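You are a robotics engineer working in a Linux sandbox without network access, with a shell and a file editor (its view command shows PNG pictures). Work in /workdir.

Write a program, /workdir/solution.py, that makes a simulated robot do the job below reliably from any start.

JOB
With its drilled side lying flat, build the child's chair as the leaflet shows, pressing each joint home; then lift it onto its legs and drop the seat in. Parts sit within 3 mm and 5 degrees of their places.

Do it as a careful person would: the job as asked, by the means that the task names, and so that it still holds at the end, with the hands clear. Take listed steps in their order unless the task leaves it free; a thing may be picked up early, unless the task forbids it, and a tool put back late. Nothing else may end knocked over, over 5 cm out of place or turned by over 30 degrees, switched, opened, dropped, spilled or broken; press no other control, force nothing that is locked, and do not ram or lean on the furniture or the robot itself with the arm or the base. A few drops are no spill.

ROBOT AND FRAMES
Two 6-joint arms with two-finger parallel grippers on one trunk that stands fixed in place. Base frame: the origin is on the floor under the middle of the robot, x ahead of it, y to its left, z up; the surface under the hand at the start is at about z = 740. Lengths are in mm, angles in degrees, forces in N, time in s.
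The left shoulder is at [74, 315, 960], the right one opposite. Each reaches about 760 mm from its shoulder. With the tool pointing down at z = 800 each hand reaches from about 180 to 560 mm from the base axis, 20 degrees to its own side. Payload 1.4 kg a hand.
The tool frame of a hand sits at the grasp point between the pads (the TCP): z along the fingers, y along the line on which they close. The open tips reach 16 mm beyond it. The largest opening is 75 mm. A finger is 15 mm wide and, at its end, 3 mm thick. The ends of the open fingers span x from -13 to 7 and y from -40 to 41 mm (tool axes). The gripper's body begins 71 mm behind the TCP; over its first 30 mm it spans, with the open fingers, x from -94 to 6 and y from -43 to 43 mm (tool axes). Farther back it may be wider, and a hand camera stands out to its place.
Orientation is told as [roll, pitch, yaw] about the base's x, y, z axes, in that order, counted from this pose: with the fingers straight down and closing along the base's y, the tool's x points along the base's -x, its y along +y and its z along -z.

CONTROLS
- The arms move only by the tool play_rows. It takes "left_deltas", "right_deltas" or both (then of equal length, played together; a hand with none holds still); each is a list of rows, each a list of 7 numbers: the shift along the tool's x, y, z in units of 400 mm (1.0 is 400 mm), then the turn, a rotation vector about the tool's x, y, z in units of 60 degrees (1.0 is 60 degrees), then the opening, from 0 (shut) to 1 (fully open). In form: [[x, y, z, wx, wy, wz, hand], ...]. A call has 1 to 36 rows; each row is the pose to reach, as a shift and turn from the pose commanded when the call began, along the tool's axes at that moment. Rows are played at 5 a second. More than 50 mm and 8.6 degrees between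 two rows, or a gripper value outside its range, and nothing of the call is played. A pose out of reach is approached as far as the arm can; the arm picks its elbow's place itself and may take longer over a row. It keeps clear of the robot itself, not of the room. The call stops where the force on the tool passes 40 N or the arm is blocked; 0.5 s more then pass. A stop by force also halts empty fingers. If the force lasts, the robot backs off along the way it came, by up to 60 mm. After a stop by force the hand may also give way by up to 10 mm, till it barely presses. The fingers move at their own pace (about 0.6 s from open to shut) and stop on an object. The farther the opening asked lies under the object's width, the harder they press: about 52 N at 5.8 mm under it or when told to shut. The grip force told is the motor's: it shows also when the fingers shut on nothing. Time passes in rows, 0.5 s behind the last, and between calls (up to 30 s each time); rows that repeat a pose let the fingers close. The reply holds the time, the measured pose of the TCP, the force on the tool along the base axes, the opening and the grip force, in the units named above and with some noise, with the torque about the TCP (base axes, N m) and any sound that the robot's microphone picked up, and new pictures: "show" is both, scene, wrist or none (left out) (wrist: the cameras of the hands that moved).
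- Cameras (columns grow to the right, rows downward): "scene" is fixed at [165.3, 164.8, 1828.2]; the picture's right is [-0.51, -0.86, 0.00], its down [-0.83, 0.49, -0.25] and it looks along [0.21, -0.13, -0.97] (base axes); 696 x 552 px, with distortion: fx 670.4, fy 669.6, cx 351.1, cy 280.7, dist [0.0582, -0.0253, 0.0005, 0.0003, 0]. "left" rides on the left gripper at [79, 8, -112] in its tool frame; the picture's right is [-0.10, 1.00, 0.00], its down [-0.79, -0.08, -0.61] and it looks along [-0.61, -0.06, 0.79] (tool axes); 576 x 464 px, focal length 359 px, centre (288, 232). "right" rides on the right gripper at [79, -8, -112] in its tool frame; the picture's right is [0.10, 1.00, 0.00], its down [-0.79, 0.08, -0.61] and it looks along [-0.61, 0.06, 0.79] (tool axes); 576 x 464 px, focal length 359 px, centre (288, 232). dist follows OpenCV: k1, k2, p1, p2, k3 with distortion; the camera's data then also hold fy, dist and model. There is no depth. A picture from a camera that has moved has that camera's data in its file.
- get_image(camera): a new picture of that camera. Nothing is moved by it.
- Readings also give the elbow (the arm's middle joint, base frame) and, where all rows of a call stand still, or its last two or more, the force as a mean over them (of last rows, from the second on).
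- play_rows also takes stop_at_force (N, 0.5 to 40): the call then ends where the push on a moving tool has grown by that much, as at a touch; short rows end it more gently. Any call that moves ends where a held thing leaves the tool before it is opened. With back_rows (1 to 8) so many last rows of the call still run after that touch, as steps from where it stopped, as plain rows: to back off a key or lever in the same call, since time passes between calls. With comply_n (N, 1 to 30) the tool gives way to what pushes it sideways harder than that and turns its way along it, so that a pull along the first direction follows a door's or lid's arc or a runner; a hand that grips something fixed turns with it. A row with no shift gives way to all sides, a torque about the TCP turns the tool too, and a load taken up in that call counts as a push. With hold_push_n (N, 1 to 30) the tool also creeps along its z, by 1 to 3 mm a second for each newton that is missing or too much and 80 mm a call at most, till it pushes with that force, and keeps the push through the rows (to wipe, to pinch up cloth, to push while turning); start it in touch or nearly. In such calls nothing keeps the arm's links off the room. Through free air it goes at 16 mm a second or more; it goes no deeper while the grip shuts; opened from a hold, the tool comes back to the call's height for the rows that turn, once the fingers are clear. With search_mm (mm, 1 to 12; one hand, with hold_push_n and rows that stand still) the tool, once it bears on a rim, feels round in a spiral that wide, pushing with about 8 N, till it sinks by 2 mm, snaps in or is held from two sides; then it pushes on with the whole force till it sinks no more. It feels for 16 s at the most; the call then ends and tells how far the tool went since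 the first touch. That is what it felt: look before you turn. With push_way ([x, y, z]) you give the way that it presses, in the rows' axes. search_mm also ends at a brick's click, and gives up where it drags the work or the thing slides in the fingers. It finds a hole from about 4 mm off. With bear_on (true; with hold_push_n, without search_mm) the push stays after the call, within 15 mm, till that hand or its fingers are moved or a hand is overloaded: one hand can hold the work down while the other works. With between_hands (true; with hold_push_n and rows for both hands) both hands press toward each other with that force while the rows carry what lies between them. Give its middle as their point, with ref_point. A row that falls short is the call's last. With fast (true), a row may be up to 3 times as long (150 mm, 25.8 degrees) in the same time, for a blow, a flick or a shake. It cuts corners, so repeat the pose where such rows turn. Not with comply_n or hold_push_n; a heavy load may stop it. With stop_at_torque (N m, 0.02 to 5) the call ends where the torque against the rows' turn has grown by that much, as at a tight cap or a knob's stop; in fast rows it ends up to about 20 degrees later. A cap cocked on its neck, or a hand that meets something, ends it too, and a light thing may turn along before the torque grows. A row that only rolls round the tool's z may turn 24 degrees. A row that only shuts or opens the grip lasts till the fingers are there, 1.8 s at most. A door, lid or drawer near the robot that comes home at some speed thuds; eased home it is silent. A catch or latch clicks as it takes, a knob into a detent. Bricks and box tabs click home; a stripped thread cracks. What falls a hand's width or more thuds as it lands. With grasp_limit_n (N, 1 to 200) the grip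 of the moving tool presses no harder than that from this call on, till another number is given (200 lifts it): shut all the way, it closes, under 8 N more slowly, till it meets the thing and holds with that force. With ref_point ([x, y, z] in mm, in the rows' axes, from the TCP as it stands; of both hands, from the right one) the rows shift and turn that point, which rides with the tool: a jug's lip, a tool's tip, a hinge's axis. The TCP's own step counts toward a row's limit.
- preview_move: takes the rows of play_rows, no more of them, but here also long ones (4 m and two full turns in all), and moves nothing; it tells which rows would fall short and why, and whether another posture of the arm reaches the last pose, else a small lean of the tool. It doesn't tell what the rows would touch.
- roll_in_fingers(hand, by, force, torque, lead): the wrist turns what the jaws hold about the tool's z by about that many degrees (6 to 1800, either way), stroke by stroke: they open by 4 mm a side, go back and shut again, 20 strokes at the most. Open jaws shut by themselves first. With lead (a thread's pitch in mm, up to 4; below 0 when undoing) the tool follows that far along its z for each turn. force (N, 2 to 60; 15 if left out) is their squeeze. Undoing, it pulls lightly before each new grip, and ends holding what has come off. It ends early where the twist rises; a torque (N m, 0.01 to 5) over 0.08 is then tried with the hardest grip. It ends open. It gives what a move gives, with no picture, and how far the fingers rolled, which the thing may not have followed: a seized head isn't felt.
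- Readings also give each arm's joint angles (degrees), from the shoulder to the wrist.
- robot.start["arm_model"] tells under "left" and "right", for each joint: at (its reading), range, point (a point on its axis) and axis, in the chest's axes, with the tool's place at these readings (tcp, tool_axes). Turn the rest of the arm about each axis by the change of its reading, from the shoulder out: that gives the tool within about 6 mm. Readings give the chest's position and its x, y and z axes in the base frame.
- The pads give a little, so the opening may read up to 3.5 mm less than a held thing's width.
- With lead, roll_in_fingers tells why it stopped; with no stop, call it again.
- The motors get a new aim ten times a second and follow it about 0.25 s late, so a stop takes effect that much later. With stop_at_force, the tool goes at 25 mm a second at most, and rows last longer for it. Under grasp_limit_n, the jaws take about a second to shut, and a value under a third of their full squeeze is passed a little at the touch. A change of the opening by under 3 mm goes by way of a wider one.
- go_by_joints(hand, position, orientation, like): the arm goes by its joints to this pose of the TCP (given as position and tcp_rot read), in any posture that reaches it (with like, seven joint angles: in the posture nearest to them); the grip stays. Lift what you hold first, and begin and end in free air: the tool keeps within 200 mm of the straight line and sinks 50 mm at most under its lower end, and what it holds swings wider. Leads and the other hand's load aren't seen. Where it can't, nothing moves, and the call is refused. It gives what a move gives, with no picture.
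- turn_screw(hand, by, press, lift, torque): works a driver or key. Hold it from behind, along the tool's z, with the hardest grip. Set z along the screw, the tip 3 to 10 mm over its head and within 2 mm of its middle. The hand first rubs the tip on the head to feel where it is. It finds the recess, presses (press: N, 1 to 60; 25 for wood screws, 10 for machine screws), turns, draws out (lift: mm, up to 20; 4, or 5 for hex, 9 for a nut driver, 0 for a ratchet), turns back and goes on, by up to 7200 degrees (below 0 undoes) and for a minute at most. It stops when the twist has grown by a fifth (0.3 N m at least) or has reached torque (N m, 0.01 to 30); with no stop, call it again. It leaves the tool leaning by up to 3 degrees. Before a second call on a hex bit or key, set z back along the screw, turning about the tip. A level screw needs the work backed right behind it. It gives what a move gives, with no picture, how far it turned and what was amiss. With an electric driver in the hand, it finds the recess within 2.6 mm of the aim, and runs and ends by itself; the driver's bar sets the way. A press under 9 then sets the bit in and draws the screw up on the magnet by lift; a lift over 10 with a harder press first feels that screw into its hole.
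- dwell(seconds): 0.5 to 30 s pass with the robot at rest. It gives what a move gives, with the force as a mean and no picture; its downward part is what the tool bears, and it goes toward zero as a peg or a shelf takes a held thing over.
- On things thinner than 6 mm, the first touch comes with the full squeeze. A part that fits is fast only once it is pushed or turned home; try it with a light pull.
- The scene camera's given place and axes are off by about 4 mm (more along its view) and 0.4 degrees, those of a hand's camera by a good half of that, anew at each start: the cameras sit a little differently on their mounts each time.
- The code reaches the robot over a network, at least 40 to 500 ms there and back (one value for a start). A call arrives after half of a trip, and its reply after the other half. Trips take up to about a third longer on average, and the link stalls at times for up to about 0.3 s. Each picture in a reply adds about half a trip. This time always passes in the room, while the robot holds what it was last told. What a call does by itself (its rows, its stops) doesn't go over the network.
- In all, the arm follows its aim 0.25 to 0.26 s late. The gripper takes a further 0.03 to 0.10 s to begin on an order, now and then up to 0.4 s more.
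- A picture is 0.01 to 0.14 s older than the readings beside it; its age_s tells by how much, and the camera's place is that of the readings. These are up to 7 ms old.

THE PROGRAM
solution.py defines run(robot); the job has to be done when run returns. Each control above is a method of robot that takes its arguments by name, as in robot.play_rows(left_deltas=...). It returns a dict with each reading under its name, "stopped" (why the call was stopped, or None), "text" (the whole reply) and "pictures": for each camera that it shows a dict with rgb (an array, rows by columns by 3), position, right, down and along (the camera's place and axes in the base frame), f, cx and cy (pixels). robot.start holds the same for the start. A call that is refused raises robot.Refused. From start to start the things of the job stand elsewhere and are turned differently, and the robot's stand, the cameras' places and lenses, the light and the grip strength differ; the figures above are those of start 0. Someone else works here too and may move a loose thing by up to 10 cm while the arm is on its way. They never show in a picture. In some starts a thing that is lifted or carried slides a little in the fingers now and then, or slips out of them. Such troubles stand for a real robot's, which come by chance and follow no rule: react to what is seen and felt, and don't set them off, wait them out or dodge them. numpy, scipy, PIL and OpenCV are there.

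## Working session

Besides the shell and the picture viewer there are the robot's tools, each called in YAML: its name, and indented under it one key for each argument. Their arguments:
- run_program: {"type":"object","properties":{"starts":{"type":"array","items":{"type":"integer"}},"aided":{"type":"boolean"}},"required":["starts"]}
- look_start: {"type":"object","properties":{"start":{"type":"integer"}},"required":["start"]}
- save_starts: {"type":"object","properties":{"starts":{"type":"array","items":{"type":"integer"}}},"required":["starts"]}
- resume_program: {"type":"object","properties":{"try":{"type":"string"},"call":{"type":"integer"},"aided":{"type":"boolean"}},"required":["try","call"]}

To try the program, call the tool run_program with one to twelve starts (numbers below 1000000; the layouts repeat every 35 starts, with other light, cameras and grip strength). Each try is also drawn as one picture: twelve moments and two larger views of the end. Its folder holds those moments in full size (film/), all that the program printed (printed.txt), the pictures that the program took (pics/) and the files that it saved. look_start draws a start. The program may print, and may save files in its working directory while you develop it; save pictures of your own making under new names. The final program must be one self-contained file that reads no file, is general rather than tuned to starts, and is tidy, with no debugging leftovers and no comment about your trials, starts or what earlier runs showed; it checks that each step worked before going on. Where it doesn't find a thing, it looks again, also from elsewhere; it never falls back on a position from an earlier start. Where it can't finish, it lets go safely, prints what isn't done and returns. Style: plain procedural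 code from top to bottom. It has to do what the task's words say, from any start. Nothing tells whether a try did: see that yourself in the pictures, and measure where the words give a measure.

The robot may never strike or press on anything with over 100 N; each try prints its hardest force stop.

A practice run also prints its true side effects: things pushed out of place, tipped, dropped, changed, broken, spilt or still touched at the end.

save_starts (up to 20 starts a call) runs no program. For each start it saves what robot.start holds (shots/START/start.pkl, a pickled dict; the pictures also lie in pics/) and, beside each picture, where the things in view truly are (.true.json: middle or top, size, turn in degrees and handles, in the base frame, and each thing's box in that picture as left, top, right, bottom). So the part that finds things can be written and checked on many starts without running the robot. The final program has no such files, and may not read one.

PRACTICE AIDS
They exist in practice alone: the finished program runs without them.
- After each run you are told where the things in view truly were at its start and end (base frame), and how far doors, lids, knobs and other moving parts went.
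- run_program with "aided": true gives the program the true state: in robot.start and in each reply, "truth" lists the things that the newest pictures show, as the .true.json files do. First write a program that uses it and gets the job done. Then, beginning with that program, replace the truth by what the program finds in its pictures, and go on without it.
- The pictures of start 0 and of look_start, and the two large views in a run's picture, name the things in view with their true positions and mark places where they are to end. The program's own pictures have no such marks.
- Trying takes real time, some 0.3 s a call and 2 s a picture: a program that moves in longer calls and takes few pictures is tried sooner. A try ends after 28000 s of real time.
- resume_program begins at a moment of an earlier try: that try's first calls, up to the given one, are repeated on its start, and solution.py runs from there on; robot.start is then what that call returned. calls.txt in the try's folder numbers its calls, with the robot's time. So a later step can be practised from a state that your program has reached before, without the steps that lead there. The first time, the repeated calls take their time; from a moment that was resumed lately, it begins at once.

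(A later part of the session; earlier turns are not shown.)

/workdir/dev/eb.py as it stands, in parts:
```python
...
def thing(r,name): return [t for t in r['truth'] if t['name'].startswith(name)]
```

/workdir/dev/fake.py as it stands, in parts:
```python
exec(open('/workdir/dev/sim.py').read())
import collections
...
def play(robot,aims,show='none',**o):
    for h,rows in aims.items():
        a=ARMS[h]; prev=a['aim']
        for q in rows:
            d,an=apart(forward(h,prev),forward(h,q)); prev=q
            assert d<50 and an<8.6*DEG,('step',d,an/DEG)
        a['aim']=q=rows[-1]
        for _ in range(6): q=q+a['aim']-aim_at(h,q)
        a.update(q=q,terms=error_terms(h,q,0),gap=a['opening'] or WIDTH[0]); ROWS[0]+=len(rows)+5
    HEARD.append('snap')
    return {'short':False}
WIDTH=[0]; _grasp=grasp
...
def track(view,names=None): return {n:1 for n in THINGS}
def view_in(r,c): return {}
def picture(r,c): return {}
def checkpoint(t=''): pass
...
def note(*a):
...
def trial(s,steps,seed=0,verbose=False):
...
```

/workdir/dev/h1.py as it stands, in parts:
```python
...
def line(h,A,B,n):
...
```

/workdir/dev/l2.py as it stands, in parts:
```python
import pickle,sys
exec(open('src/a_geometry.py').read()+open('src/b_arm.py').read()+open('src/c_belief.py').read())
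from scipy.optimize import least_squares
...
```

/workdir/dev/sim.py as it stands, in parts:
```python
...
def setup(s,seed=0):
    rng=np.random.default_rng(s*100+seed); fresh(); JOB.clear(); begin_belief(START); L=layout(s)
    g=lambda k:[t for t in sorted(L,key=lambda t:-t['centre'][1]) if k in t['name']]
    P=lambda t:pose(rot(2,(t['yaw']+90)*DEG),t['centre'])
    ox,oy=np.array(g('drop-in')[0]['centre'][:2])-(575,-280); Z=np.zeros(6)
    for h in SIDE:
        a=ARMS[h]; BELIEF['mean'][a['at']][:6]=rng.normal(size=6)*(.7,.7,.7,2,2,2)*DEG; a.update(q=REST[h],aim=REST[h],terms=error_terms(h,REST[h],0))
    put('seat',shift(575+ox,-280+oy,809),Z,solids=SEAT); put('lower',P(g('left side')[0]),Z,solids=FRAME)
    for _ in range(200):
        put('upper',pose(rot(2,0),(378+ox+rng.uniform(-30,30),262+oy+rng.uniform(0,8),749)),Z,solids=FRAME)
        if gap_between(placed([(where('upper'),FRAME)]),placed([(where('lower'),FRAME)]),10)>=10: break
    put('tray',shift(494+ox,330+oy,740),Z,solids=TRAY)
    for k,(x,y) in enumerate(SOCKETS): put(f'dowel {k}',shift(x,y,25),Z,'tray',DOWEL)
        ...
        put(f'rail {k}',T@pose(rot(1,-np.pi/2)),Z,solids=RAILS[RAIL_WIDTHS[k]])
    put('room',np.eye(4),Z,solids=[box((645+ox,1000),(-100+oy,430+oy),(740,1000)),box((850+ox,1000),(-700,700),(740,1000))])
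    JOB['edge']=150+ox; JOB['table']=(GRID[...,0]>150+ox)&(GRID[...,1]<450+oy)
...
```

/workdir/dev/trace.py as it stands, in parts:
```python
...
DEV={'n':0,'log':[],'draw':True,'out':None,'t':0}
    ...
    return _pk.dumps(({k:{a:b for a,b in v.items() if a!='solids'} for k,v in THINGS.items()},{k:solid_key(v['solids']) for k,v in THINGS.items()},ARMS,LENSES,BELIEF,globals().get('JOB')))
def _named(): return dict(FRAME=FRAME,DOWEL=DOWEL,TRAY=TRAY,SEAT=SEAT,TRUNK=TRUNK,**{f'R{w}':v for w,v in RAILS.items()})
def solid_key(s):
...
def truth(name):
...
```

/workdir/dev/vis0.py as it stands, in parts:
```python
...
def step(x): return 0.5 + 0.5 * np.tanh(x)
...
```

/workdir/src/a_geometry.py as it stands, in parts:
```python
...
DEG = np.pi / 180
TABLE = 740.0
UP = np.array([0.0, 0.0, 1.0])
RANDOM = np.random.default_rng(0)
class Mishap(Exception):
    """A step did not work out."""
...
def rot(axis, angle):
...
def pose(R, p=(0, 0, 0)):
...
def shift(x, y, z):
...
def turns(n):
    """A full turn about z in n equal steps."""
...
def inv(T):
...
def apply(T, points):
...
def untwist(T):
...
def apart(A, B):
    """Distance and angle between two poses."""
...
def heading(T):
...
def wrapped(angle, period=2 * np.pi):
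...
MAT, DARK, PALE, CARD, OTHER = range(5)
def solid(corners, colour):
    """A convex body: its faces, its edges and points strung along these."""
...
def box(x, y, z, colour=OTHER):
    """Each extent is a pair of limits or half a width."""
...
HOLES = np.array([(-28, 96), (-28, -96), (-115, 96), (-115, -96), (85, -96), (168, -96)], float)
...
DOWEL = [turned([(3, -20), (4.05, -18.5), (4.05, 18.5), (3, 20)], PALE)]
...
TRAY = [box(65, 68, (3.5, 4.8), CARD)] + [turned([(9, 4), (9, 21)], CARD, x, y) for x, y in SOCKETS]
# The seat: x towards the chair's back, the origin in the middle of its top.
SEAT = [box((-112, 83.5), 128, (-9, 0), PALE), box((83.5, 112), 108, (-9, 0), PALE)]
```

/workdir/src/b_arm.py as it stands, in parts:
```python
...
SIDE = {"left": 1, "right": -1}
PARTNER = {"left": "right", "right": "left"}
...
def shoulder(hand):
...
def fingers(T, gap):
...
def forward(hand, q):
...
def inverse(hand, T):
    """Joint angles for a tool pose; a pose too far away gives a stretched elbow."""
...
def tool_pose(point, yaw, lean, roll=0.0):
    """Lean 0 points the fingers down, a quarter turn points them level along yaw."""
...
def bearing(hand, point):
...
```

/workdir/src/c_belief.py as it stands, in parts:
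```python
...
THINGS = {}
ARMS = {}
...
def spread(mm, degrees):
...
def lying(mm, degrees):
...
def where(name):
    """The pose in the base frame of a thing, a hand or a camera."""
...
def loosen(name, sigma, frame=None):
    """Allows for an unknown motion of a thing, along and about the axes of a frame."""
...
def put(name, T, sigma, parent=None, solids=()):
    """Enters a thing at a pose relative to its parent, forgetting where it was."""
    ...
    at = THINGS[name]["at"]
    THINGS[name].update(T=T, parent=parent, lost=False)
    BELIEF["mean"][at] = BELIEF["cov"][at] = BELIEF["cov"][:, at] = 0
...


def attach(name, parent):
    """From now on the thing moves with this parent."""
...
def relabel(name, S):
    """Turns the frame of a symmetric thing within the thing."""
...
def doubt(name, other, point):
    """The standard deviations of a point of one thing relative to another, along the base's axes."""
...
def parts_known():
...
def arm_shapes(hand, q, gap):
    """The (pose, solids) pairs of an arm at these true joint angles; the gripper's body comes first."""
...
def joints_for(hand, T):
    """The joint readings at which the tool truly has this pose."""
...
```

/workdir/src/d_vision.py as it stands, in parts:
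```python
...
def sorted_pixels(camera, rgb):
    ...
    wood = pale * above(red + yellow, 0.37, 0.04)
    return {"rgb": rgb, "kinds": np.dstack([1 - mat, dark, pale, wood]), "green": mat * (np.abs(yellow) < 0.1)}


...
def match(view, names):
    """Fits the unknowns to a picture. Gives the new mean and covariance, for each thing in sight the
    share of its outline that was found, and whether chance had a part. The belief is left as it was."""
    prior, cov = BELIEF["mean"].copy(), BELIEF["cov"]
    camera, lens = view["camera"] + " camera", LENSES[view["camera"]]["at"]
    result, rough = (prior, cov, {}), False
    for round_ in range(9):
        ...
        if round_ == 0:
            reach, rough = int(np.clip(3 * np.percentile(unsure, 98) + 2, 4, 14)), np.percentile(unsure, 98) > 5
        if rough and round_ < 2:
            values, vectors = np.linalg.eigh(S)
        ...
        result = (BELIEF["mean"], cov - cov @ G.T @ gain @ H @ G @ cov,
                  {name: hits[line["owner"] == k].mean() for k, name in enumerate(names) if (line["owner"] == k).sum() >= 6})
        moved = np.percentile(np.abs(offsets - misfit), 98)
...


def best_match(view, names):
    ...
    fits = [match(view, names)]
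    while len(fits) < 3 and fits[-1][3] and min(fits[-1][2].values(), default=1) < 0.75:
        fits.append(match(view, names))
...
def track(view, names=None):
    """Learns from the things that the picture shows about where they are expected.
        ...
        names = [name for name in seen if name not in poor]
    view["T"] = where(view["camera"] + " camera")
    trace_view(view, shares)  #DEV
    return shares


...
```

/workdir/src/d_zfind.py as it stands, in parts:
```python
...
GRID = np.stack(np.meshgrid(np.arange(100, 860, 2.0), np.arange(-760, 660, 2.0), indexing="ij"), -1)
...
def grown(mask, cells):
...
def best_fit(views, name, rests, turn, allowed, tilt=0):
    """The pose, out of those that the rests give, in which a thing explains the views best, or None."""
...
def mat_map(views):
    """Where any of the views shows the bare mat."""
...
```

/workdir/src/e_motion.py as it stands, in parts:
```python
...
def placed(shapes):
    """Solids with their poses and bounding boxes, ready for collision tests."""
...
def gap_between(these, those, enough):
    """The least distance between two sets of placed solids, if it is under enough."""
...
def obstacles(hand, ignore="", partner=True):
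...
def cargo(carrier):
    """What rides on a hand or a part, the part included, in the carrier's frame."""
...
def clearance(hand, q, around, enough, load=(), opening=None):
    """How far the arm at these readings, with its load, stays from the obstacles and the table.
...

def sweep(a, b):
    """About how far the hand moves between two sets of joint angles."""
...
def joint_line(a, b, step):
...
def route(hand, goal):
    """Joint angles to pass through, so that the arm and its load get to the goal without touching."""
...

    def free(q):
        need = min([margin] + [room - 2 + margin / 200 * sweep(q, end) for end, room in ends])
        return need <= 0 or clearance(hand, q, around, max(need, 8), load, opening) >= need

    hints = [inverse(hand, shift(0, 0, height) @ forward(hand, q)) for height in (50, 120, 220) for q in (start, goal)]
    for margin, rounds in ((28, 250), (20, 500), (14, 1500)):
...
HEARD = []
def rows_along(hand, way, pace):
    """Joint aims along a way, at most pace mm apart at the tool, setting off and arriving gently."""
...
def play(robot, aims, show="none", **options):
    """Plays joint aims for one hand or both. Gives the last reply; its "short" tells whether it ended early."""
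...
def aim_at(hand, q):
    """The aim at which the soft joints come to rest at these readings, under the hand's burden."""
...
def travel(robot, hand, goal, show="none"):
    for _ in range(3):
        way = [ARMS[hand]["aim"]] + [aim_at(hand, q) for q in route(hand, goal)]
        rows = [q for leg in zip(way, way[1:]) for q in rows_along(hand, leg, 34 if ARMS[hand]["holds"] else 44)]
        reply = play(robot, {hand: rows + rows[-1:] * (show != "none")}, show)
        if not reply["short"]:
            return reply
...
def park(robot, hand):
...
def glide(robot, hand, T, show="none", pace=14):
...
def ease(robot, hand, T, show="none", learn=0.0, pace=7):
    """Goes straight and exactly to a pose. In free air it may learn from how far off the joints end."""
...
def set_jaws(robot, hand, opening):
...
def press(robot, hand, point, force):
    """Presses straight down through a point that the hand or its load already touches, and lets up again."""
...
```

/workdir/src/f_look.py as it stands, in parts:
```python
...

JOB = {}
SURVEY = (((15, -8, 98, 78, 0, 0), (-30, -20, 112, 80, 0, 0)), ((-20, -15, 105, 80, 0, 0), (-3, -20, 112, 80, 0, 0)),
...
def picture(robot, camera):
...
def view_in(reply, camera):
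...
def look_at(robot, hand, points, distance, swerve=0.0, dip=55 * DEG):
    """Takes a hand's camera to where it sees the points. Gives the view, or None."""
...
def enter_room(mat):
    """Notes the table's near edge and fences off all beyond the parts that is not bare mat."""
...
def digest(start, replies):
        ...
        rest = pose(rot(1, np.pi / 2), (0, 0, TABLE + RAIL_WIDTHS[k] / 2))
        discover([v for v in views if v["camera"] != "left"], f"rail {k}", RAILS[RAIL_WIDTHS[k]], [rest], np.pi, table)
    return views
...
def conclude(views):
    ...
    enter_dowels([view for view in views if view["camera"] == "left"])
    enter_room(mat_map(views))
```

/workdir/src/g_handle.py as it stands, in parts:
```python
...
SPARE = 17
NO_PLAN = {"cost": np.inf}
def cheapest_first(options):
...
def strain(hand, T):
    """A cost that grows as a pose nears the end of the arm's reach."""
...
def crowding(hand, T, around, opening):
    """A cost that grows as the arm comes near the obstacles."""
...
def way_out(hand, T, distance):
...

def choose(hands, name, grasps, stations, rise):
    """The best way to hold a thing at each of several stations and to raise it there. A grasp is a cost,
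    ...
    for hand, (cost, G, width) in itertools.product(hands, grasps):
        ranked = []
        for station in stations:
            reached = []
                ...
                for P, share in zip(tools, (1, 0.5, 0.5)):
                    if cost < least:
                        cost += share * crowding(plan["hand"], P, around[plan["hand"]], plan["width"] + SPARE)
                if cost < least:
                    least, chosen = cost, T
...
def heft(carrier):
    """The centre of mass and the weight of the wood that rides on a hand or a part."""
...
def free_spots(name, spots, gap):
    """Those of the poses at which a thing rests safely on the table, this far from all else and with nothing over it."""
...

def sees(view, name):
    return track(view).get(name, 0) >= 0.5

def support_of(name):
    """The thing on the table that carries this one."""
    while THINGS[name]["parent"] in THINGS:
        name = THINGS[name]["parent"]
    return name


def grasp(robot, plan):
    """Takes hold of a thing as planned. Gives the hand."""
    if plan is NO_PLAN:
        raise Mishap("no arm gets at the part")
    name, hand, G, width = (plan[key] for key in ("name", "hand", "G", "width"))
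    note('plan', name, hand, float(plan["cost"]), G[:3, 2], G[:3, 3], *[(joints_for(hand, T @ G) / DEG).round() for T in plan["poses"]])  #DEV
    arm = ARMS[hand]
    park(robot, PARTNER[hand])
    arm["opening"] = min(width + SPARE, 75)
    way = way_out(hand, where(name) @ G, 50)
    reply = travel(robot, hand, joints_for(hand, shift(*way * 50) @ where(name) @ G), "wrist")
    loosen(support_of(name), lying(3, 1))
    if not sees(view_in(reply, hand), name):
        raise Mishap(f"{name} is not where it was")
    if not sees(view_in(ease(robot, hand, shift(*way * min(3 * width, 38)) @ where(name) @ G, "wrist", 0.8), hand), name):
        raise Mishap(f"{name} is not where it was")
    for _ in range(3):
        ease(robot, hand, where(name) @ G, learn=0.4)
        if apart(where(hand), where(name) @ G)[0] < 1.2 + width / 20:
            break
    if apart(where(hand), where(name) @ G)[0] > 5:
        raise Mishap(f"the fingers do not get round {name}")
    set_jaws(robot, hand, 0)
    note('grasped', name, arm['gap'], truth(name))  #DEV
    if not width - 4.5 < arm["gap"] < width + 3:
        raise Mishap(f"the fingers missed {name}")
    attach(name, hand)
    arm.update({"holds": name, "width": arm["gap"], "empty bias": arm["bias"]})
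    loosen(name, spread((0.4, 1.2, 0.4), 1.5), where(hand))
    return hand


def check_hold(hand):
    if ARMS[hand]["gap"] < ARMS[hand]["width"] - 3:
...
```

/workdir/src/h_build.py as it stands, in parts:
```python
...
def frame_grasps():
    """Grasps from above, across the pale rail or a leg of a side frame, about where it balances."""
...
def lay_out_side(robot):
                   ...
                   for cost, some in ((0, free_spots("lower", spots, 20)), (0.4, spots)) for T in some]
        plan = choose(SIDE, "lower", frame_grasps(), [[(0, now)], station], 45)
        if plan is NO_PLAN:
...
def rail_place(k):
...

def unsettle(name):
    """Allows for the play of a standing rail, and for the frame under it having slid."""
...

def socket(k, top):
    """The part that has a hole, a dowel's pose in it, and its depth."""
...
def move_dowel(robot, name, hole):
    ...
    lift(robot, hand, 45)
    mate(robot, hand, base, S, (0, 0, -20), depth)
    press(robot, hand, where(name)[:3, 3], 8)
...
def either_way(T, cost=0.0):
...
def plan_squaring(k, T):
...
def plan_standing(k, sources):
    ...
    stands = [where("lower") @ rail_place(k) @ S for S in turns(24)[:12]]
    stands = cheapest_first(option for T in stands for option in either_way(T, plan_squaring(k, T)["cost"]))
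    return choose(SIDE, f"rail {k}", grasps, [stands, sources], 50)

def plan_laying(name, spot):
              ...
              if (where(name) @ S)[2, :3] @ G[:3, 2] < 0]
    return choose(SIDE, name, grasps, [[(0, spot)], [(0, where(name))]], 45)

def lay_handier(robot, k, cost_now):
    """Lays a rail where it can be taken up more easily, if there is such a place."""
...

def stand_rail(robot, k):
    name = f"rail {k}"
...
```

View /workdir/v/m.png

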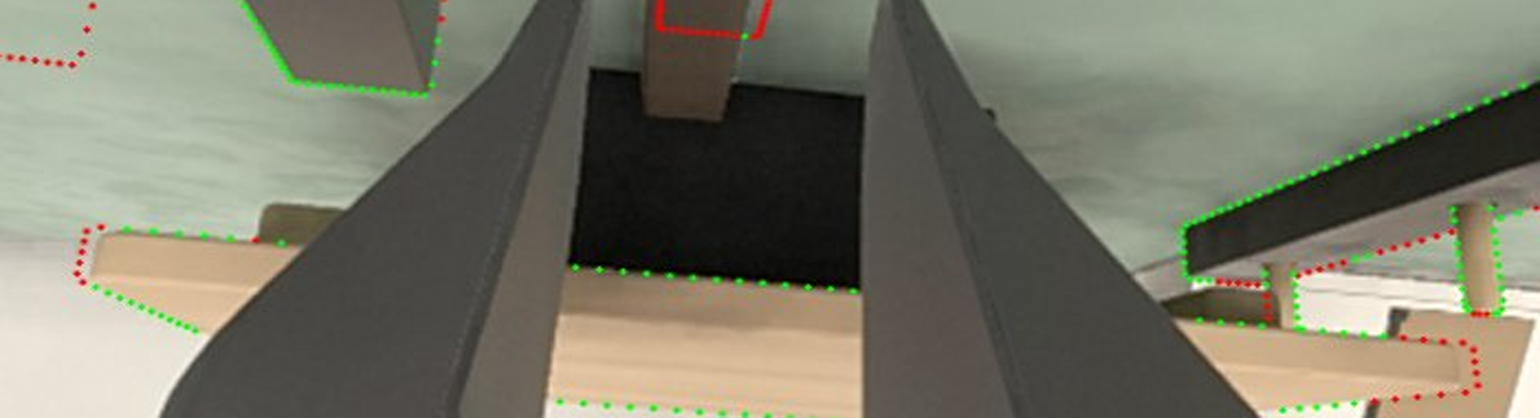

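```bash
cd /workdir; python3 - <<'F'
import sys; sys.path.insert(0,'/workdir/dev'); from sub import sub
sub('src/a_geometry.py','''SEAT = [box((-112, 83.5), 128, (-9, 0), PALE), box((83.5, 112), 108, (-9, 0), PALE)]
''','''SEAT = [solid([(x, s * y, z) for x, y in ((-112, 123), (-107, 128), (83.5, 128)) for s in (-1, 1) for z in (-9, 0)], PALE),
        box((83.5, 112), 108, (-9, 0), PALE), box(78, (92, 109), (-23, -9)), box(78, (-109, -92), (-23, -9))]
SEAT_STAND = [box(48, 55, (-69, -9))]
''')
# vision
sub('src/d_vision.py','''    share of its outline that was found, and whether chance had a part. The belief is left as it was."""''',
'''    share of its outline that was found, and the things that took a random search. The belief is left as it was."""''')
sub('src/d_vision.py',"result, rough = (prior, cov, {}), False","result, rough = (prior, cov, {}), []")
sub('src/d_vision.py','''            reach, rough = int(np.clip(3 * np.percentile(unsure, 98) + 2, 4, 14)), np.percentile(unsure, 98) > 5
''','''            reach = int(np.clip(3 * np.sort(unsure)[-4] + 2, 4, 14))
            rough = [name for k, name in enumerate(names) if (unsure[line["owner"] == k] > 5).sum() > 3]
''')
sub('src/d_vision.py','''{name: hits[line["owner"] == k].mean() for k, name in enumerate(names) if (line["owner"] == k).sum() >= 6})''',
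'''{name: np.r_[hits[line["owner"] == k], 1, 1].mean() for k, name in enumerate(names) if (line["owner"] == k).sum() >= 6})''')
sub('src/d_vision.py','''    while len(fits) < 3 and fits[-1][3] and min(fits[-1][2].values(), default=1) < 0.75:''',
'''    while len(fits) < 3 and any(fits[-1][2].get(name, 0) < 0.75 for name in fits[-1][3]):''')
sub('src/d_vision.py','''    view["T"] = where(view["camera"] + " camera")
    trace_view''','''    view["T"] = where(view["camera"] + " camera")
    for name in shares:
        THINGS[name]["suspect"] |= shares[name] < 0.15 and THINGS[name]["parent"] is None
    trace_view''')
sub('src/c_belief.py',"THINGS[name].update(T=T, parent=parent, lost=False)","THINGS[name].update(T=T, parent=parent, lost=False, suspect=False)")
sub('src/f_look.py','''    enter_room(mat_map(views))
''','''    enter_room(mat_map(views))
    put("seat stand", where("seat"), np.zeros(6), solids=SEAT_STAND)


def sees(view, name):
    return track(view).get(name, 0) >= 0.5


def look_from_above(robot, point, distance, swerve=0.0):
    """A view of a point from the nearer hand that can have one."""
    for hand in sorted(SIDE, key=lambda hand: np.linalg.norm(point - shoulder(hand))):
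        park(robot, PARTNER[hand])
        view = look_at(robot, hand, point + 20 * UP, distance, swerve, 65 * DEG)
        if view:
            return view
    return picture(robot, "scene")


def ways_to_lie(name):
    """The poses in which a thing may rest, how far it may be turned from these, and its symmetries."""
    solids = THINGS[name]["solids"]
    if solids is DOWEL or name.startswith("rail"):
        rests = [pose(rot(1, np.pi / 2)) @ S for S in turns(4)[:2]] if name.startswith("rail") else [pose(rot(1, np.pi / 2)), np.eye(4)]
        return ([shift(0, 0, TABLE - apply(T, solids[0]["corners"])[:, 2].min()) @ T for T in rests], np.pi,
                [np.eye(4), pose(rot(0, np.pi))])
    if solids is TRAY:
        return [shift(0, 0, TABLE)], np.pi / 2, turns(4)
    return [S @ shift(0, 0, TABLE + (69 if solids is SEAT else 9)) for S in turns(8)], np.pi / 4, turns(1)


def find_again(robot, name, scene):
    """Looks for a loose thing, first about where it was, then all over the table."""
    last, (rests, turn, symmetries) = where(name), ways_to_lie(name)
    views, allowed = [scene], grown(JOB["table"], 20)
    for radius, swerve in ((160, 0), (300, 0.8), (1500, -0.8)):
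        views.append(look_from_above(robot, last[:3, 3], 300, swerve))
        track(views[-1])
        T = best_fit(views, name, rests, turn, allowed & (np.linalg.norm(GRID - last[:2, 3], axis=2) < radius))
        if T is not None:
            put(name, min((T @ S for S in symmetries), key=lambda T: apart(T, last)[1]), lying(4, 2))
            found = sees(look_from_above(robot, T[:3, 3], 230, -swerve), name)
            note('found again', name, found, last[:3, 3], where(name)[:3, 3], truth(name))  #DEV
            if found:
                return
            allowed &= np.linalg.norm(GRID - T[:2, 3], axis=2) > 15
            THINGS[name]["lost"] = True


def review(robot):
    """Looks over the table with the arms out of the way, and finds what is no longer where it was."""
    for hand in SIDE:
        park(robot, hand)
    loose = [name for name in parts_known() if THINGS[name]["parent"] is None]
    for name in loose:
        loosen(name, lying(3, 1))
    scene = picture(robot, "scene")
    shares = track(scene)
    for name in loose:
        THINGS[name]["lost"] = THINGS[name]["suspect"] or shares.get(name, 1) < 0.5
    for name in sorted((name for name in THINGS if THINGS[name]["lost"]), key=lambda name: -THINGS[name]["solids"][0]["radius"]):
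        find_again(robot, name, scene)
''')
# motion
sub('src/e_motion.py','''    def free(q):
        need = min([margin] + [room - 2 + margin / 200 * sweep(q, end) for end, room in ends])
        return need <= 0 or clearance(hand, q, around, max(need, 8), load, opening) >= need
''','''    def free(q):
        need = min([margin] + [room - 2 + margin / 200 * sweep(q, end) for end, room in ends])
        return (wrench(hand, q) < max(150, wrench(hand, start) + 50, wrench(hand, goal) + 50)
                and (need <= 0 or clearance(hand, q, around, max(need, 8), load, opening) >= need))
''')
sub('src/e_motion.py','''def sweep(a, b):''','''def wrench(hand, q):
    """The torque, in N mm, with which a hand's burden tries to turn between the pads."""
    point, weight = ARMS[hand]["burden"]
    return abs(np.cross(point, forward(hand, q)[2, :3])[1]) * weight if weight > 2 else 0


def sweep(a, b):''')
sub('src/e_motion.py','''        way = [ARMS[hand]["aim"]] + [aim_at(hand, q) for q in route(hand, goal)]
        rows = [q for leg in zip(way, way[1:]) for q in rows_along(hand, leg, 34 if ARMS[hand]["holds"] else 44)]
        reply = play(robot, {hand: rows + rows[-1:] * (show != "none")}, show)
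''','''        way, rows = [ARMS[hand]["q"]] + route(hand, goal), [ARMS[hand]["aim"]]
        pace = 38 / (1 + ARMS[hand]["burden"][1] / 4) if ARMS[hand]["holds"] else 44
        for a, b in zip(way, way[1:]):
            rows.extend(rows_along(hand, rows[-1:] + [aim_at(hand, q) for q in joint_line(a, b, 80)[1:]], pace))
        reply = play(robot, {hand: rows[1:] + rows[-1:] * (show != "none")}, show)
''')
s=open('src/g_handle.py').read()
a=s.index('def sees(view'); 
s=s[:a]+'''def support_of(name):
    """The thing on the table that carries this one."""
    while THINGS[name]["parent"] in THINGS:
        name = THINGS[name]["parent"]
    return name


def missed(name):
    THINGS[support_of(name)]["suspect"] = True
    return Mishap(f"{name} is not where it was")


def grasp(robot, plan):
    """Takes hold of a thing as planned. Gives the hand."""
    if plan is NO_PLAN:
        raise Mishap("no arm gets at the part")
    name, hand, G, width = (plan[key] for key in ("name", "hand", "G", "width"))
    note('plan', name, hand, float(plan["cost"]), G[:3, 2], G[:3, 3], *[(joints_for(hand, T @ G) / DEG).round() for T in plan["poses"]])  #DEV
    arm = ARMS[hand]
    park(robot, PARTNER[hand])
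    arm["opening"] = min(width + SPARE, 75)
    way = way_out(hand, where(name) @ G, 50)
    reply = travel(robot, hand, joints_for(hand, shift(*way * 50) @ where(name) @ G), "wrist")
    loosen(support_of(name), lying(3, 1))
    if not sees(view_in(reply, hand), name):
        raise missed(name)
    if not sees(view_in(ease(robot, hand, shift(*way * min(3 * width, 38)) @ where(name) @ G, "wrist", 0.8), hand), name):
        raise missed(name)
    note('doubt', doubt(name, hand, apply(where(name), G[:3, 3])))  #DEV
    if doubt(name, hand, apply(where(name), G[:3, 3])).max() > 2:
        track(picture(robot, "scene"))
        note('doubt2', doubt(name, hand, apply(where(name), G[:3, 3])))  #DEV
        if doubt(name, hand, apply(where(name), G[:3, 3])).max() > 2 and not JOB["setbacks"]:
            raise missed(name)
    for _ in range(3):
        ease(robot, hand, where(name) @ G, learn=0.4)
        if not 1.2 + width / 20 < apart(where(hand), where(name) @ G)[0] < 7:
            break
    if apart(where(hand), where(name) @ G)[0] > 5:
        raise missed(name)
    set_jaws(robot, hand, 0)
    note('grasped', name, arm['gap'], truth(name))  #DEV
    if not width - 4.5 < arm["gap"] < width + 3:
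        raise missed(name)
    arm.update({"holds": name, "width": arm["gap"], "empty bias": arm["bias"], "source": (THINGS[name]["parent"], THINGS[name]["T"])})
    attach(name, hand)
    loosen(name, spread((0.4, 1.2, 0.4), 1.5), where(hand))
    return hand


def check_hold(hand, view):
    """Feels whether the hand still holds its thing, and sees how that sits in the fingers."""
    name = ARMS[hand]["holds"]
    if ARMS[hand]["gap"] < ARMS[hand]["width"] - 3:
        raise Mishap(f"{name} has slipped out of the fingers")
    shares = track(view)
    if shares.get(name, 1) < 0.6:
        loosen(name, spread((6, 0.5, 6), (2, 7, 2)), where(hand))
        note('SLID', name)  #DEV
        shares = track(view)
    return shares


def lift(robot, hand, height):
    """Raises what a hand holds, drawing it out first if something overhangs it."""
    name = ARMS[hand]["holds"]
    ARMS[hand]["burden"] = heft(hand)
    if name.startswith("rail"):
        draws = [shift(-s, 0, 2) for s in range(0, 80, 8)]
        clear = next(free_spots(name, [D @ where(name) for D in draws], 5), where(name))
        if apart(clear, where(name))[0] > 5:
            ease(robot, hand, clear @ inv(THINGS[name]["T"]))
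    check_hold(hand, view_in(glide(robot, hand, shift(0, 0, height) @ where(hand), "wrist", 8), hand))
    note('lifted', truth(name), where(hand)[:3, 3], ARMS[hand]['force'], ARMS[hand]['burden'])  #DEV


def release(robot, hand, onto):
    """Lets go of a thing that now rests on another, or on the table, and draws back."""
    arm = ARMS[hand]
    name, heavy = arm["holds"], arm["burden"][1] > 1.5
    attach(name, onto)
    arm.update(holds=None, burden=(np.zeros(3), 0.0), bias=arm["empty bias"])
    if heavy:
        ease(robot, hand, where(hand))
    set_jaws(robot, hand, arm["width"] + SPARE + 1)
    loosen(name, spread(1, 1))
    return draw_back(robot, hand)


def draw_back(robot, hand):
    return glide(robot, hand, shift(*way_out(hand, where(hand), 50) * 50) @ where(hand), "wrist", 9)


def holding_at(hand, base, S):
    """The tool's pose at which what it holds has the pose S in the frame of base."""
    return where(base) @ S @ inv(THINGS[ARMS[hand]["holds"]]["T"])


def offsets(name, base, S, points):
    """How far points of a thing are from where the pose S in the frame of base has them."""
    return apply(inv(where(base)) @ where(name), points) - apply(S, points)


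def bring_near(robot, hand, base, S, watched=None):
    """Carries what a hand holds to the pose S in the frame of base. Gives the camera that watches these points of it."""
    name, watcher = ARMS[hand]["holds"], None
    reply = travel(robot, hand, joints_for(hand, holding_at(hand, base, S)), "wrist")
    loosen(name, spread((2.5, 0.3, 2.5), (0.5, 1.5, 0.5)), where(hand))
    loosen(support_of(base), lying(3, 1))
    shares = check_hold(hand, view_in(reply, hand))
    if watched is not None:
        points = apply(where(name), watched)
        view = look_at(robot, PARTNER[hand], points, 190 + np.ptp(points, axis=0).max() / 2, dip=35 * DEG) or picture(robot, "scene")
        watcher = view["camera"]
        shares.update(check_hold(hand, view))
    if shares.get(base, 1) < 0.4:
        raise missed(base)
    return watcher


def line_up(robot, hand, base, S, tips, watcher, axes=(0, 1)):
    """Moves what a hand holds till its points tips are seen where the pose S has them, along these axes of base."""
    name = ARMS[hand]["holds"]
    for k in range(5):
        check_hold(hand, view_in(ease(robot, hand, holding_at(hand, base, S), "wrist", 0.7), hand))
        if watcher:
            check_hold(hand, picture(robot, watcher))
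        note('look', offsets(name, base, S, tips).ravel(), doubt(name, base, apply(where(name), tips[0])), truth(name), truth(base))  #DEV
        if np.linalg.norm(offsets(name, base, S, tips)[:, axes], axis=1).max() < 0.9 + 0.15 * k:
            return


def mate(robot, hand, base, S, tips, depth, watched=None):
    """Lowers what a hand holds to the pose S in the frame of base. Its points tips engage this far above that."""
    name = ARMS[hand]["holds"]
    watcher = bring_near(robot, hand, base, shift(0, 0, depth + 22) @ S, watched)
    for _ in range(4):
        line_up(robot, hand, base, shift(0, 0, depth + 5) @ S, tips, watcher)
        left = depth + 5
        for height in (depth - 11, -2, -5):
            ease(robot, hand, holding_at(hand, base, shift(0, 0, max(height, left - 18)) @ S), pace=5)
            left = offsets(name, base, S, tips)[:, 2].mean()
            note('entered', offsets(name, base, S, tips).ravel(), truth(name))  #DEV
            if left < 2:
                return
            if left > depth - 1:
                break
    raise Mishap(f"{name} does not go home")


def snap_home(robot, hand, point, forces):
    """Presses harder and harder till a joint is heard to snap."""
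    for force in forces:
        if not HEARD:
            press(robot, hand, point, force)
    return bool(HEARD)


def set_down(robot, hand, T):
    """Lays what a hand holds on the table at the pose T."""
    name = ARMS[hand]["holds"]
    reply = travel(robot, hand, joints_for(hand, holding_at(hand, None, shift(0, 0, 38) @ T)), "wrist")
    loosen(name, spread((2.5, 0.3, 2.5), 2), where(hand))
    check_hold(hand, view_in(reply, hand))
    note('hover', untwist(inv(T) @ where(name)) / spread(1, 1), truth(name))  #DEV
    ease(robot, hand, holding_at(hand, None, shift(0, 0, 20) @ T), learn=0.7)
    ease(robot, hand, holding_at(hand, None, T))
    note('down', untwist(inv(T) @ where(name)) / spread(1, 1), truth(name))  #DEV
    reply = release(robot, hand, None)
    put(name, T, lying(4, 2))
    if not sees(view_in(reply, hand), name):
        raise missed(name)


def carry(robot, plan, T):
    hand = grasp(robot, plan)
    lift(robot, hand, 40)
    set_down(robot, hand, T)


'''
s=s.replace('''                if cost < least:
                    least, chosen = cost, T
''','''                if cost < least and clear_of_arm(plan["hand"], name, T, tools[0]):
                    least, chosen = cost, T
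''')
s=s.replace('''def choose(''','''def clear_of_arm(hand, name, T, tool):
    links = arm_shapes(hand, inverse(hand, tool), 0)[1:4]
    return gap_between(placed(links), placed([(T @ S, solids) for S, solids in cargo(name)]), 20) >= 20


def choose(''')
s=s.replace('''        ranked = []
        for station in stations:''','''        ranked, cost = [], cost + 0.5 * JOB["setbacks"] * RANDOM.random()
        for station in stations:''')
open('src/g_handle.py','w').write(s)
sub('src/f_look.py','JOB = {}','JOB = {"setbacks": 0}')

sub('src/h_build.py','mate(robot, hand, base, S, (0, 0, -20), depth)','mate(robot, hand, base, S, [(0, 0, -20)], depth)')
sub('src/h_build.py','[[(0, now)], station], 45)','[[(0, now)], station], 40)')
sub('src/h_build.py','[[(0, spot)], [(0, where(name))]], 45)','[[(0, spot)], [(0, where(name))]], 40)')
s=open('src/h_build.py').read()
a=s.index('def unsettle'); b=s.index('def socket')
s=s[:a]+s[b:]
s=s.replace('''    stands = cheapest_first(option for T in stands for option in either_way(T, plan_squaring(k, T)["cost"]))
''','''    stands = either_way(stands[0]) + cheapest_first(option for T in stands[1:] for option in either_way(T, 0.7 + plan_squaring(k, T)["cost"]))
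''')
a=s.index('def stand_rail')
s=s[:a]+'''def leave_rail(robot, hand, k):
    """Lets go of a rail on its dowel. Till it has snapped home it may lean and turn."""
    name, reply = f"rail {k}", release(robot, hand, "lower")
    put(name, rail_place(k) @ pose(rot(2, heading(THINGS[name]["T"]))), spread((0.5, 0.5, 0.4), (0.15, 0.15, 3)), "lower")
    THINGS[name]["fast"] = bool(HEARD)
    if not HEARD:
        loosen(name, spread(0.7, 3.5), where(name) @ shift(0, 0, -110))
    loosen("lower", lying(2.5, 0.8))
    seen = sees(view_in(reply, hand), name)
    note('left', HEARD, untwist(inv(rail_place(k)) @ THINGS[name]["T"]) / spread(1, 1), truth(name), truth('lower'))  #DEV
    if not seen:
        raise missed(name)


def askew(name):
    return abs(wrapped(heading(inv(where("lower")) @ where(name)), np.pi))


def stand_rail(robot, k):
    """Stands a rail on its dowel. If it is in line it is pressed home, else let go of before it can snap."""
    name = f"rail {k}"
    plan = plan_standing(k, either_way(where(name)))
    if plan["cost"] > 3.3:
        lay_handier(robot, k, plan["cost"])
        plan = plan_standing(k, either_way(where(name)))
    if plan is NO_PLAN:
        raise Mishap(f"no arm can take {name} to its dowel")
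    relabel(name, inv(where(name)) @ plan["poses"][1])
    S = inv(where("lower")) @ plan["poses"][0]
    hand = grasp(robot, plan)
    lift(robot, hand, 50)
    HEARD.clear()
    mate(robot, hand, "lower", shift(0, 0, 7) @ S, [(0, 0, -110)], 19, [(0, 0, z) for z in (-130, -122, -114)])
    if askew(name) < 2 * DEG:
        ease(robot, hand, holding_at(hand, "lower", S), pace=5)
        snap_home(robot, hand, where(name)[:3, 3], (8, 13))
    leave_rail(robot, hand, k)


def square_rail(robot, k):
    """Takes a standing rail by its top, turns it in line with the leg and presses it home."""
    name = f"rail {k}"
    plan, back = plan_squaring(k, where(name)), inv(where("lower"))
    loosen(name, spread(0, (1.5, 1.5, 1)), where(name) @ shift(0, 0, -110))
    HEARD.clear()
    hand = grasp(robot, plan)
    S = back @ plan["poses"][1]
    ARMS[hand]["burden"] = heft(hand)
    glide(robot, hand, shift(0, 0, 5) @ where(hand))
    for _ in range(3):
        if not HEARD:
            reply = ease(robot, hand, holding_at(hand, "lower", shift(0, 0, 6) @ S), "wrist", pace=10)
            loosen("lower", lying(1.5, 0.5))
            check_hold(hand, view_in(reply, hand))
            note('twisted', untwist(inv(where("lower") @ S) @ where(name)) / spread(1, 1), truth(name), truth('lower'))  #DEV
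            if askew(name) < 1.5 * DEG:
                ease(robot, hand, holding_at(hand, "lower", S), pace=5)
                snap_home(robot, hand, where(name)[:3, 3], (12, 20))
                break
    leave_rail(robot, hand, k)


def fit_rail(robot, k):
    rail = THINGS[f"rail {k}"]
    if rail["parent"] != "lower":
        stand_rail(robot, k)
    if not rail["fast"]:
        square_rail(robot, k)
    if not rail["fast"]:
        raise Mishap(f"rail {k} does not snap home")


# ---------------------------------------------------------------- the second side

UPPER_PLACE = shift(0, 0, 238)


def fit_upper(robot):
    hand = grasp(robot, choose(SIDE, "upper", frame_grasps(), [[(0, where("upper"))], [(0, where("lower") @ UPPER_PLACE)]], 36))
    lift(robot, hand, 50)
    checkpoint('upper held')  #DEV
    HEARD.clear()
    mate(robot, hand, "lower", shift(0, 0, 1) @ UPPER_PLACE, np.c_[HOLES, np.full(6, -9)][[2, 3, 5]], 13, np.c_[HOLES, np.full(6, -25)])
    checkpoint('upper on')  #DEV
    snap_home(robot, hand, where(hand)[:3, 3], (12, 20))
    reply = release(robot, hand, "lower")
    put("upper", UPPER_PLACE, spread((0.5, 0.5, 3), (1, 1, 0.2)), "lower")
    loosen("lower", lying(2.5, 0.8))
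    track(view_in(reply, hand))
    note('upper', HEARD, untwist(inv(UPPER_PLACE) @ THINGS["upper"]["T"]) / spread(1, 1), truth("upper"), truth('lower'))  #DEV


def press_joint(robot, k):
    """Presses the second side down on a rail with shut fingertips."""
    def tips(yaw, lean, height):
        return tool_pose(apply(where("upper"), (*HOLES[k], 9 + height)), yaw, lean) @ shift(-7, 0, -16)

    options = []
    for hand in SIDE:
        around, ahead = obstacles(hand, partner=False), bearing(hand, tips(0, 0, 0)[:3, 3])
        for swerve, lean in itertools.product(np.arange(-30, 31, 15) * DEG, np.arange(5, 66, 10) * DEG):
            T = tips(ahead + swerve, lean, 30)
            options.append((abs(swerve) + abs(lean - 0.25) + strain(hand, T) + crowding(hand, T, around, 0), hand, ahead + swerve, lean))
    if not cheapest_first(options):
        raise Mishap(f"no arm reaches joint {k}")
    _, hand, yaw, lean = cheapest_first(options)[0]
    note('plan', 'joint', hand, float(_), lean / DEG)  #DEV
    park(robot, PARTNER[hand])
    ARMS[hand]["opening"] = 0
    reply = travel(robot, hand, joints_for(hand, tips(yaw, lean, 30)), "wrist")
    loosen("lower", lying(2, 0.6))
    track(view_in(reply, hand))
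    ease(robot, hand, tips(yaw, lean, 0))
    press(robot, hand, apply(where("upper"), (*HOLES[k], 9)), min(24, 12 / np.sin(lean)))
    glide(robot, hand, tips(yaw, lean, 35))
    note('joint', k, HEARD, truth("upper"))  #DEV


# ---------------------------------------------------------------- standing the chair up, and its seat

SEAT_PLACE = pose(np.array([[0, 0, 1], [-1, 0, 0], [0, -1, 0]]), (-1, 1.5, 119))


def seat_grasps():
    return [(abs(y) / 100 + (yaw / 50) ** 2, tool_pose((-103, y, -4.5), yaw * DEG, np.pi / 2, roll), 9)
            for y in (-40, 0, 40) for yaw in range(-45, 46, 15) for roll in (-np.pi / 2, np.pi / 2)]


def standing_spots():
    """Costs and poses at which the chair has room to stand, facing a hand that can bring the seat."""
    holds = [(plan["cost"], plan["hand"], plan["G"]) for plan in
             (choose(SIDE, "seat", [option], [[(0, where("seat"))]], 40) for option in seat_grasps()) if plan is not NO_PLAN]
    spots = []
    for x, y, yaw in itertools.product(range(300, 660, 40), range(-480, 321, 40), np.arange(-30, 210, 15) * DEG):
        T = pose(rot(2, yaw) @ rot(1, -np.pi / 2), (x, y, TABLE + 200)) @ shift(0, 0, -119)
        spots.append((min((cost + sum(strain(hand, T @ shift(20, out, 0) @ SEAT_PLACE @ G) for out in (0, 70))
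                           for cost, hand, G in cheapest_first(holds)[:8]), default=np.inf), T))
    return [(cost, T) for cost, spot in cheapest_first(spots) for T in free_spots("lower", [spot], 40)]


def stand_up(robot):
    """Lifts the chair by the seat rail of its upper side and turns it onto its legs."""
    if where("lower")[2, 0] < 0.9:
        grasps = [(abs(y + 35) / 30 + abs(lean) / 80, UPPER_PLACE @ tool_pose((-28, y, 0), yaw, lean * DEG), 36)
                  for y in (-43, -35, -27) for yaw in (-np.pi / 2, np.pi / 2) for lean in range(-40, 41, 10)]
        plan = choose(SIDE, "lower", grasps, [[(0, where("lower"))], standing_spots()], 40)
        carry(robot, plan, plan.get("poses", "--")[1])


def drop_seat_in(robot):
    """Slides the seat's notches round the back legs and lowers it onto the rails."""
    hand = grasp(robot, choose(SIDE, "seat", seat_grasps(), [[(0, where("seat"))]]
                               + [[(0, where("lower") @ shift(24, out, 0) @ SEAT_PLACE)] for out in (0, 30)], 20))
    lift(robot, hand, 45)
    corners = np.array([(112, -108, -4), (112, 108, -4), (-78, 0, -4)])
    watcher = bring_near(robot, hand, "lower", shift(45, 65, 0) @ SEAT_PLACE, corners + 10 * UP)
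    line_up(robot, hand, "lower", shift(26, 34, 0) @ SEAT_PLACE, corners[:2], watcher, [2])
    checkpoint('seat lined up')  #DEV
    ease(robot, hand, holding_at(hand, "lower", shift(24, 20, 0) @ SEAT_PLACE), pace=4)
    loosen("lower", lying(3, 1))
    line_up(robot, hand, "lower", shift(21, 4, 0) @ SEAT_PLACE, corners, watcher, [2])
    ease(robot, hand, holding_at(hand, "lower", shift(3, 3, 0) @ SEAT_PLACE), pace=4)
    note('seat down', untwist(inv(where("lower") @ SEAT_PLACE) @ where("seat")) / spread(1, 1), truth("seat"))  #DEV
    reply = release(robot, hand, "lower")
    put("seat", shift(0, 4, 0) @ SEAT_PLACE, spread((4, 4, 2), 1), "lower")
    loosen("lower", lying(3, 1))
    track(picture(robot, watcher))
    track(view_in(reply, hand))
    note('seat left', untwist(inv(SEAT_PLACE) @ THINGS["seat"]["T"]) / spread(1, 1), truth("seat"), truth("lower"))  #DEV


'''
open('src/h_build.py','w').write(s)
open('src/i_run.py','w').write('''# ---------------------------------------------------------------- the whole job


def empty_hand(robot, hand):
    """Puts back what a hand still holds, or notes that it is gone, and gets the fingers clear."""
    arm = ARMS[hand]
    name = arm["holds"]
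    if name and arm["gap"] < arm["width"] - 3:
        attach(name, None)
        THINGS[name]["lost"] = True
        arm.update(holds=None, burden=(np.zeros(3), 0.0))
    elif name:
        base, S = arm["source"]
        if apart(where(name), where(base) @ S)[0] > 15:
            glide(robot, hand, shift(0, 0, 35) @ where(hand), pace=8)
            park(robot, PARTNER[hand])
            if base is None:
                return set_down(robot, hand, S)
            mate(robot, hand, base, S, [(0, 0, -20)], 26 if base.startswith("rail") else 16)
        return release(robot, hand, base)
    arm["bias"] = np.zeros(6)
    if clearance(hand, arm["q"], obstacles(hand), 18) < 18:
        if arm["opening"] == 0:
            set_jaws(robot, hand, arm["gap"] + 12)
        draw_back(robot, hand)


def persist(robot, step, *arguments):
    """Does a step; where it goes amiss, takes stock and tries again. Tells whether it got done."""
    for JOB["setbacks"] in range(5):
        try:
            if JOB["setbacks"]:
                for hand in SIDE:
                    empty_hand(robot, hand)
            if JOB["setbacks"] or any(thing["suspect"] for thing in THINGS.values()):
                note('REVIEW', [n for n in THINGS if THINGS[n]["suspect"]])  #DEV
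                review(robot)
            step(robot, *arguments)
            return True
        except (Mishap, robot.Refused) as trouble:
            print(f"Setback: {trouble}.")
            note('SETBACK', step.__name__, arguments, trouble); checkpoint('setback')  #DEV
    return False
''')
F
sed -i 's/TRUNK=TRUNK,/TRUNK=TRUNK,SEAT_STAND=SEAT_STAND,/' dev/trace.py
python3 - <<'F'
import sys; sys.path.insert(0,'/workdir/dev'); from sub import sub
sub('dev/sim.py',"JOB.clear(); begin","JOB.clear(); JOB['setbacks']=0; begin")
sub('dev/sim.py',"box((850+ox,1000),(-700,700),(740,1000))])","box((850+ox,1000),(-700,700),(740,1000)),box((150+ox,900),(-900,-626+oy),(740,810)),box((150+ox,900),(520+oy,900),(740,810))])\n    put('seat stand',where('seat'),Z,solids=SEAT_STAND)")
sub('dev/fake.py',"def view_in(r,c): return {}\ndef picture(r,c): return {}","def view_in(r,c): return {'camera':c}\ndef picture(r,c): return {'camera':c}\ndef doubt(*a): return np.zeros(3)\n_press=press\ndef press(*a): HEARD.append('snap'); return _press(*a)")
sub('dev/fake.py',"    HEARD.append('snap')\n    return {","    return {")
F
cat > /tmp/a.py <<'F'
exec(open('/workdir/dev/fake.py').read())
def cheat(r):
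    for k in range(6):
        put(f'rail {k}',rail_place(k),np.zeros(6),'lower')
        for top in (0,1): b,S,_=socket(k,top); put(f'dowel {k+6*top}',S,np.zeros(6),b)
def show(r): print('   chair',apply(where('lower'),(0,0,119))[:2],round(np.arctan2(where('lower')[1,1],where('lower')[0,1])/DEG-90)%360)
build=[(fit_dowel,k,False) for k in (5,4,1,3,0,2)]+[(fit_rail,k) for k in (0,1,2,3,5,4)]+[(fit_dowel,k,True) for k in (5,4,1,3,0,2)]
steps=[(lay_out_side,)]+(build if sys.argv[1]=='all' else [(cheat,)])+[(fit_upper,)]+[(press_joint,k) for k in (0,2,3,1,4,5)]+[(stand_up,),(show,),(drop_seat_in,)]
for s in map(int,sys.argv[2:]): trial(s,steps,verbose=len(sys.argv)==3)
F
(timeout 500 python3 /tmp/a.py end 0 > /tmp/o1 2>&1 &  timeout 500 python3 /tmp/a.py all 16 >/tmp/o2 2>&1; wait); cat /tmp/o1; grep -v dowel /tmp/o2
```

```text
0 [392.  19.] FAIL fit_upper [] the left arm finds no free way 18s sim 30 lL1.0 uL1.1
   plan lower left 1.0049255166634454 [-0. -0. -1.] [-28. -23.  11.] [-47.  64.  57.  58.   1.  39.] [-49.  55.  75.  50.   1.  40.]
   plan upper left 1.0796119369077464 [-0. -0. -1.] [-28. -18.  10.] [ -2.  29. 124.  25.  31.  87.] [-40.  22.  75.  62.  24.  45.]
16 [392.  40.] FAIL stand_up [] no arm gets at the part 45s sim 1103 lL1.1 dL0.4 dL0.2 dL0.2 dL0.3 dL0.2 dL0.4 rR1.6 rL0.2 rR1.6 rL0.4 rR1.0 rR0.7 rR1.9 rL0.5 rR2.7 rR1.1 rR2.2 rL1.1 dL1.7 dL1.2 dL1.1 dL1.0 dL1.0 dL1.0 uL1.4 jL0.2 jL0.2 jR0.2 jR0.2 jR0.4 jR0.5
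   plan lower left 1.0814774467608512 [-0. -0. -1.] [-28. -23.  11.] [-37.  67.  52.  61.   0.  59.] [-46.  51.  82.  46.   0.  47.]
   plan rail 0 right 1.5729119390297708 [ 1.  0. -1.] [-2.  0.  0.] [ 72.  61.  57.  60.  43. -93.] [ 36.  32. 132. -21.  23.  29.]
   plan rail 0 left 0.23822503927137834 [ 0.  0. -1.] [  0.   0. 102.] [-27.  16.  87.  66.  -2.  -8.] [-26.  16.  87.  67.  -4. -23.]
   plan rail 1 right 1.6289955729278809 [ 1.  0. -1.] [-2.  0.  0.] [ 62.  33. 108.  42.  43. -86.] [ 29.  29. 140. -28.  18.  23.]
   plan rail 1 left 0.40471847618660245 [ 0.  0. -1.] [  0.   0. 102.] [-51.  27.  76.  49. -10. -15.] [-53.  33.  65.  63. -23. -46.]
   plan rail 2 right 1.0026614809214052 [-1.  0.  0.] [11. -0.  0.] [-27.  35. 114.  33.  -2. -43.] [ 15.  39. 106.  37.  -2.  12.]
   plan rail 2 right 0.6657514660186422 [ 1.  0. -1.] [-11.   0.  60.] [78. 37. 78. 51. 51. 71.] [-69.  32. 143.   4. -37.  96.]
   plan rail 3 right 1.8538056433814085 [ 1.  0. -0.] [-11.   0.   0.] [ 16.  41. 114.  54. -64.  61.] [  7.  27. 130.  -0.   0.   7.]
   plan rail 3 left 0.5094439044028384 [-0.  0. -1.] [  0.   0. 102.] [-57.  14.  94.  42.   1.   6.] [-63.  23.  79.  63. -26. -57.]
   plan rail 5 right 2.665389664016641 [ 1.  0. -1.] [0. 0. 0.] [ 43.  73.  39.  66.  53. -92.] [-13.  21. 145. -18.  -8.  -7.]
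   plan rail 5 right 1.0683223517153997 [ 0.  1. -0.] [  0.   0. 102.] [ 20.  24. 105. -16. -26.  -7.] [ 12.  50.  53.  49. -69. -57.]
   plan rail 4 right 2.1975640950775643 [ 1.  0. -1.] [0. 0. 0.] [ 11.  58.  70.  60. -57.  84.] [ -3.  19. 148. -20.  -7.  -5.]
   plan rail 4 left 1.0922820016304975 [-1.  0. -1.] [  0.   0. 102.] [-35.  43.  53.  50.  25.  36.] [-45.  46.  48.  56. -27. -34.]
   plan upper left 1.3599228688643812 [-0. -0. -1.] [-28. -18.  10.] [  8.  39. 106.  39.  30. 103.] [-36.  19.  80.  62.  24.  53.]
   plan joint left 0.18695517973325945 25.0
   plan joint left 0.19168619754073332 25.0
   plan joint right 0.1937159259740656 25.0
   plan joint right 0.2114887859651656 25.0
   plan joint right 0.3608652381980153 35.0
   plan joint right 0.5353981633974483 45.0
```

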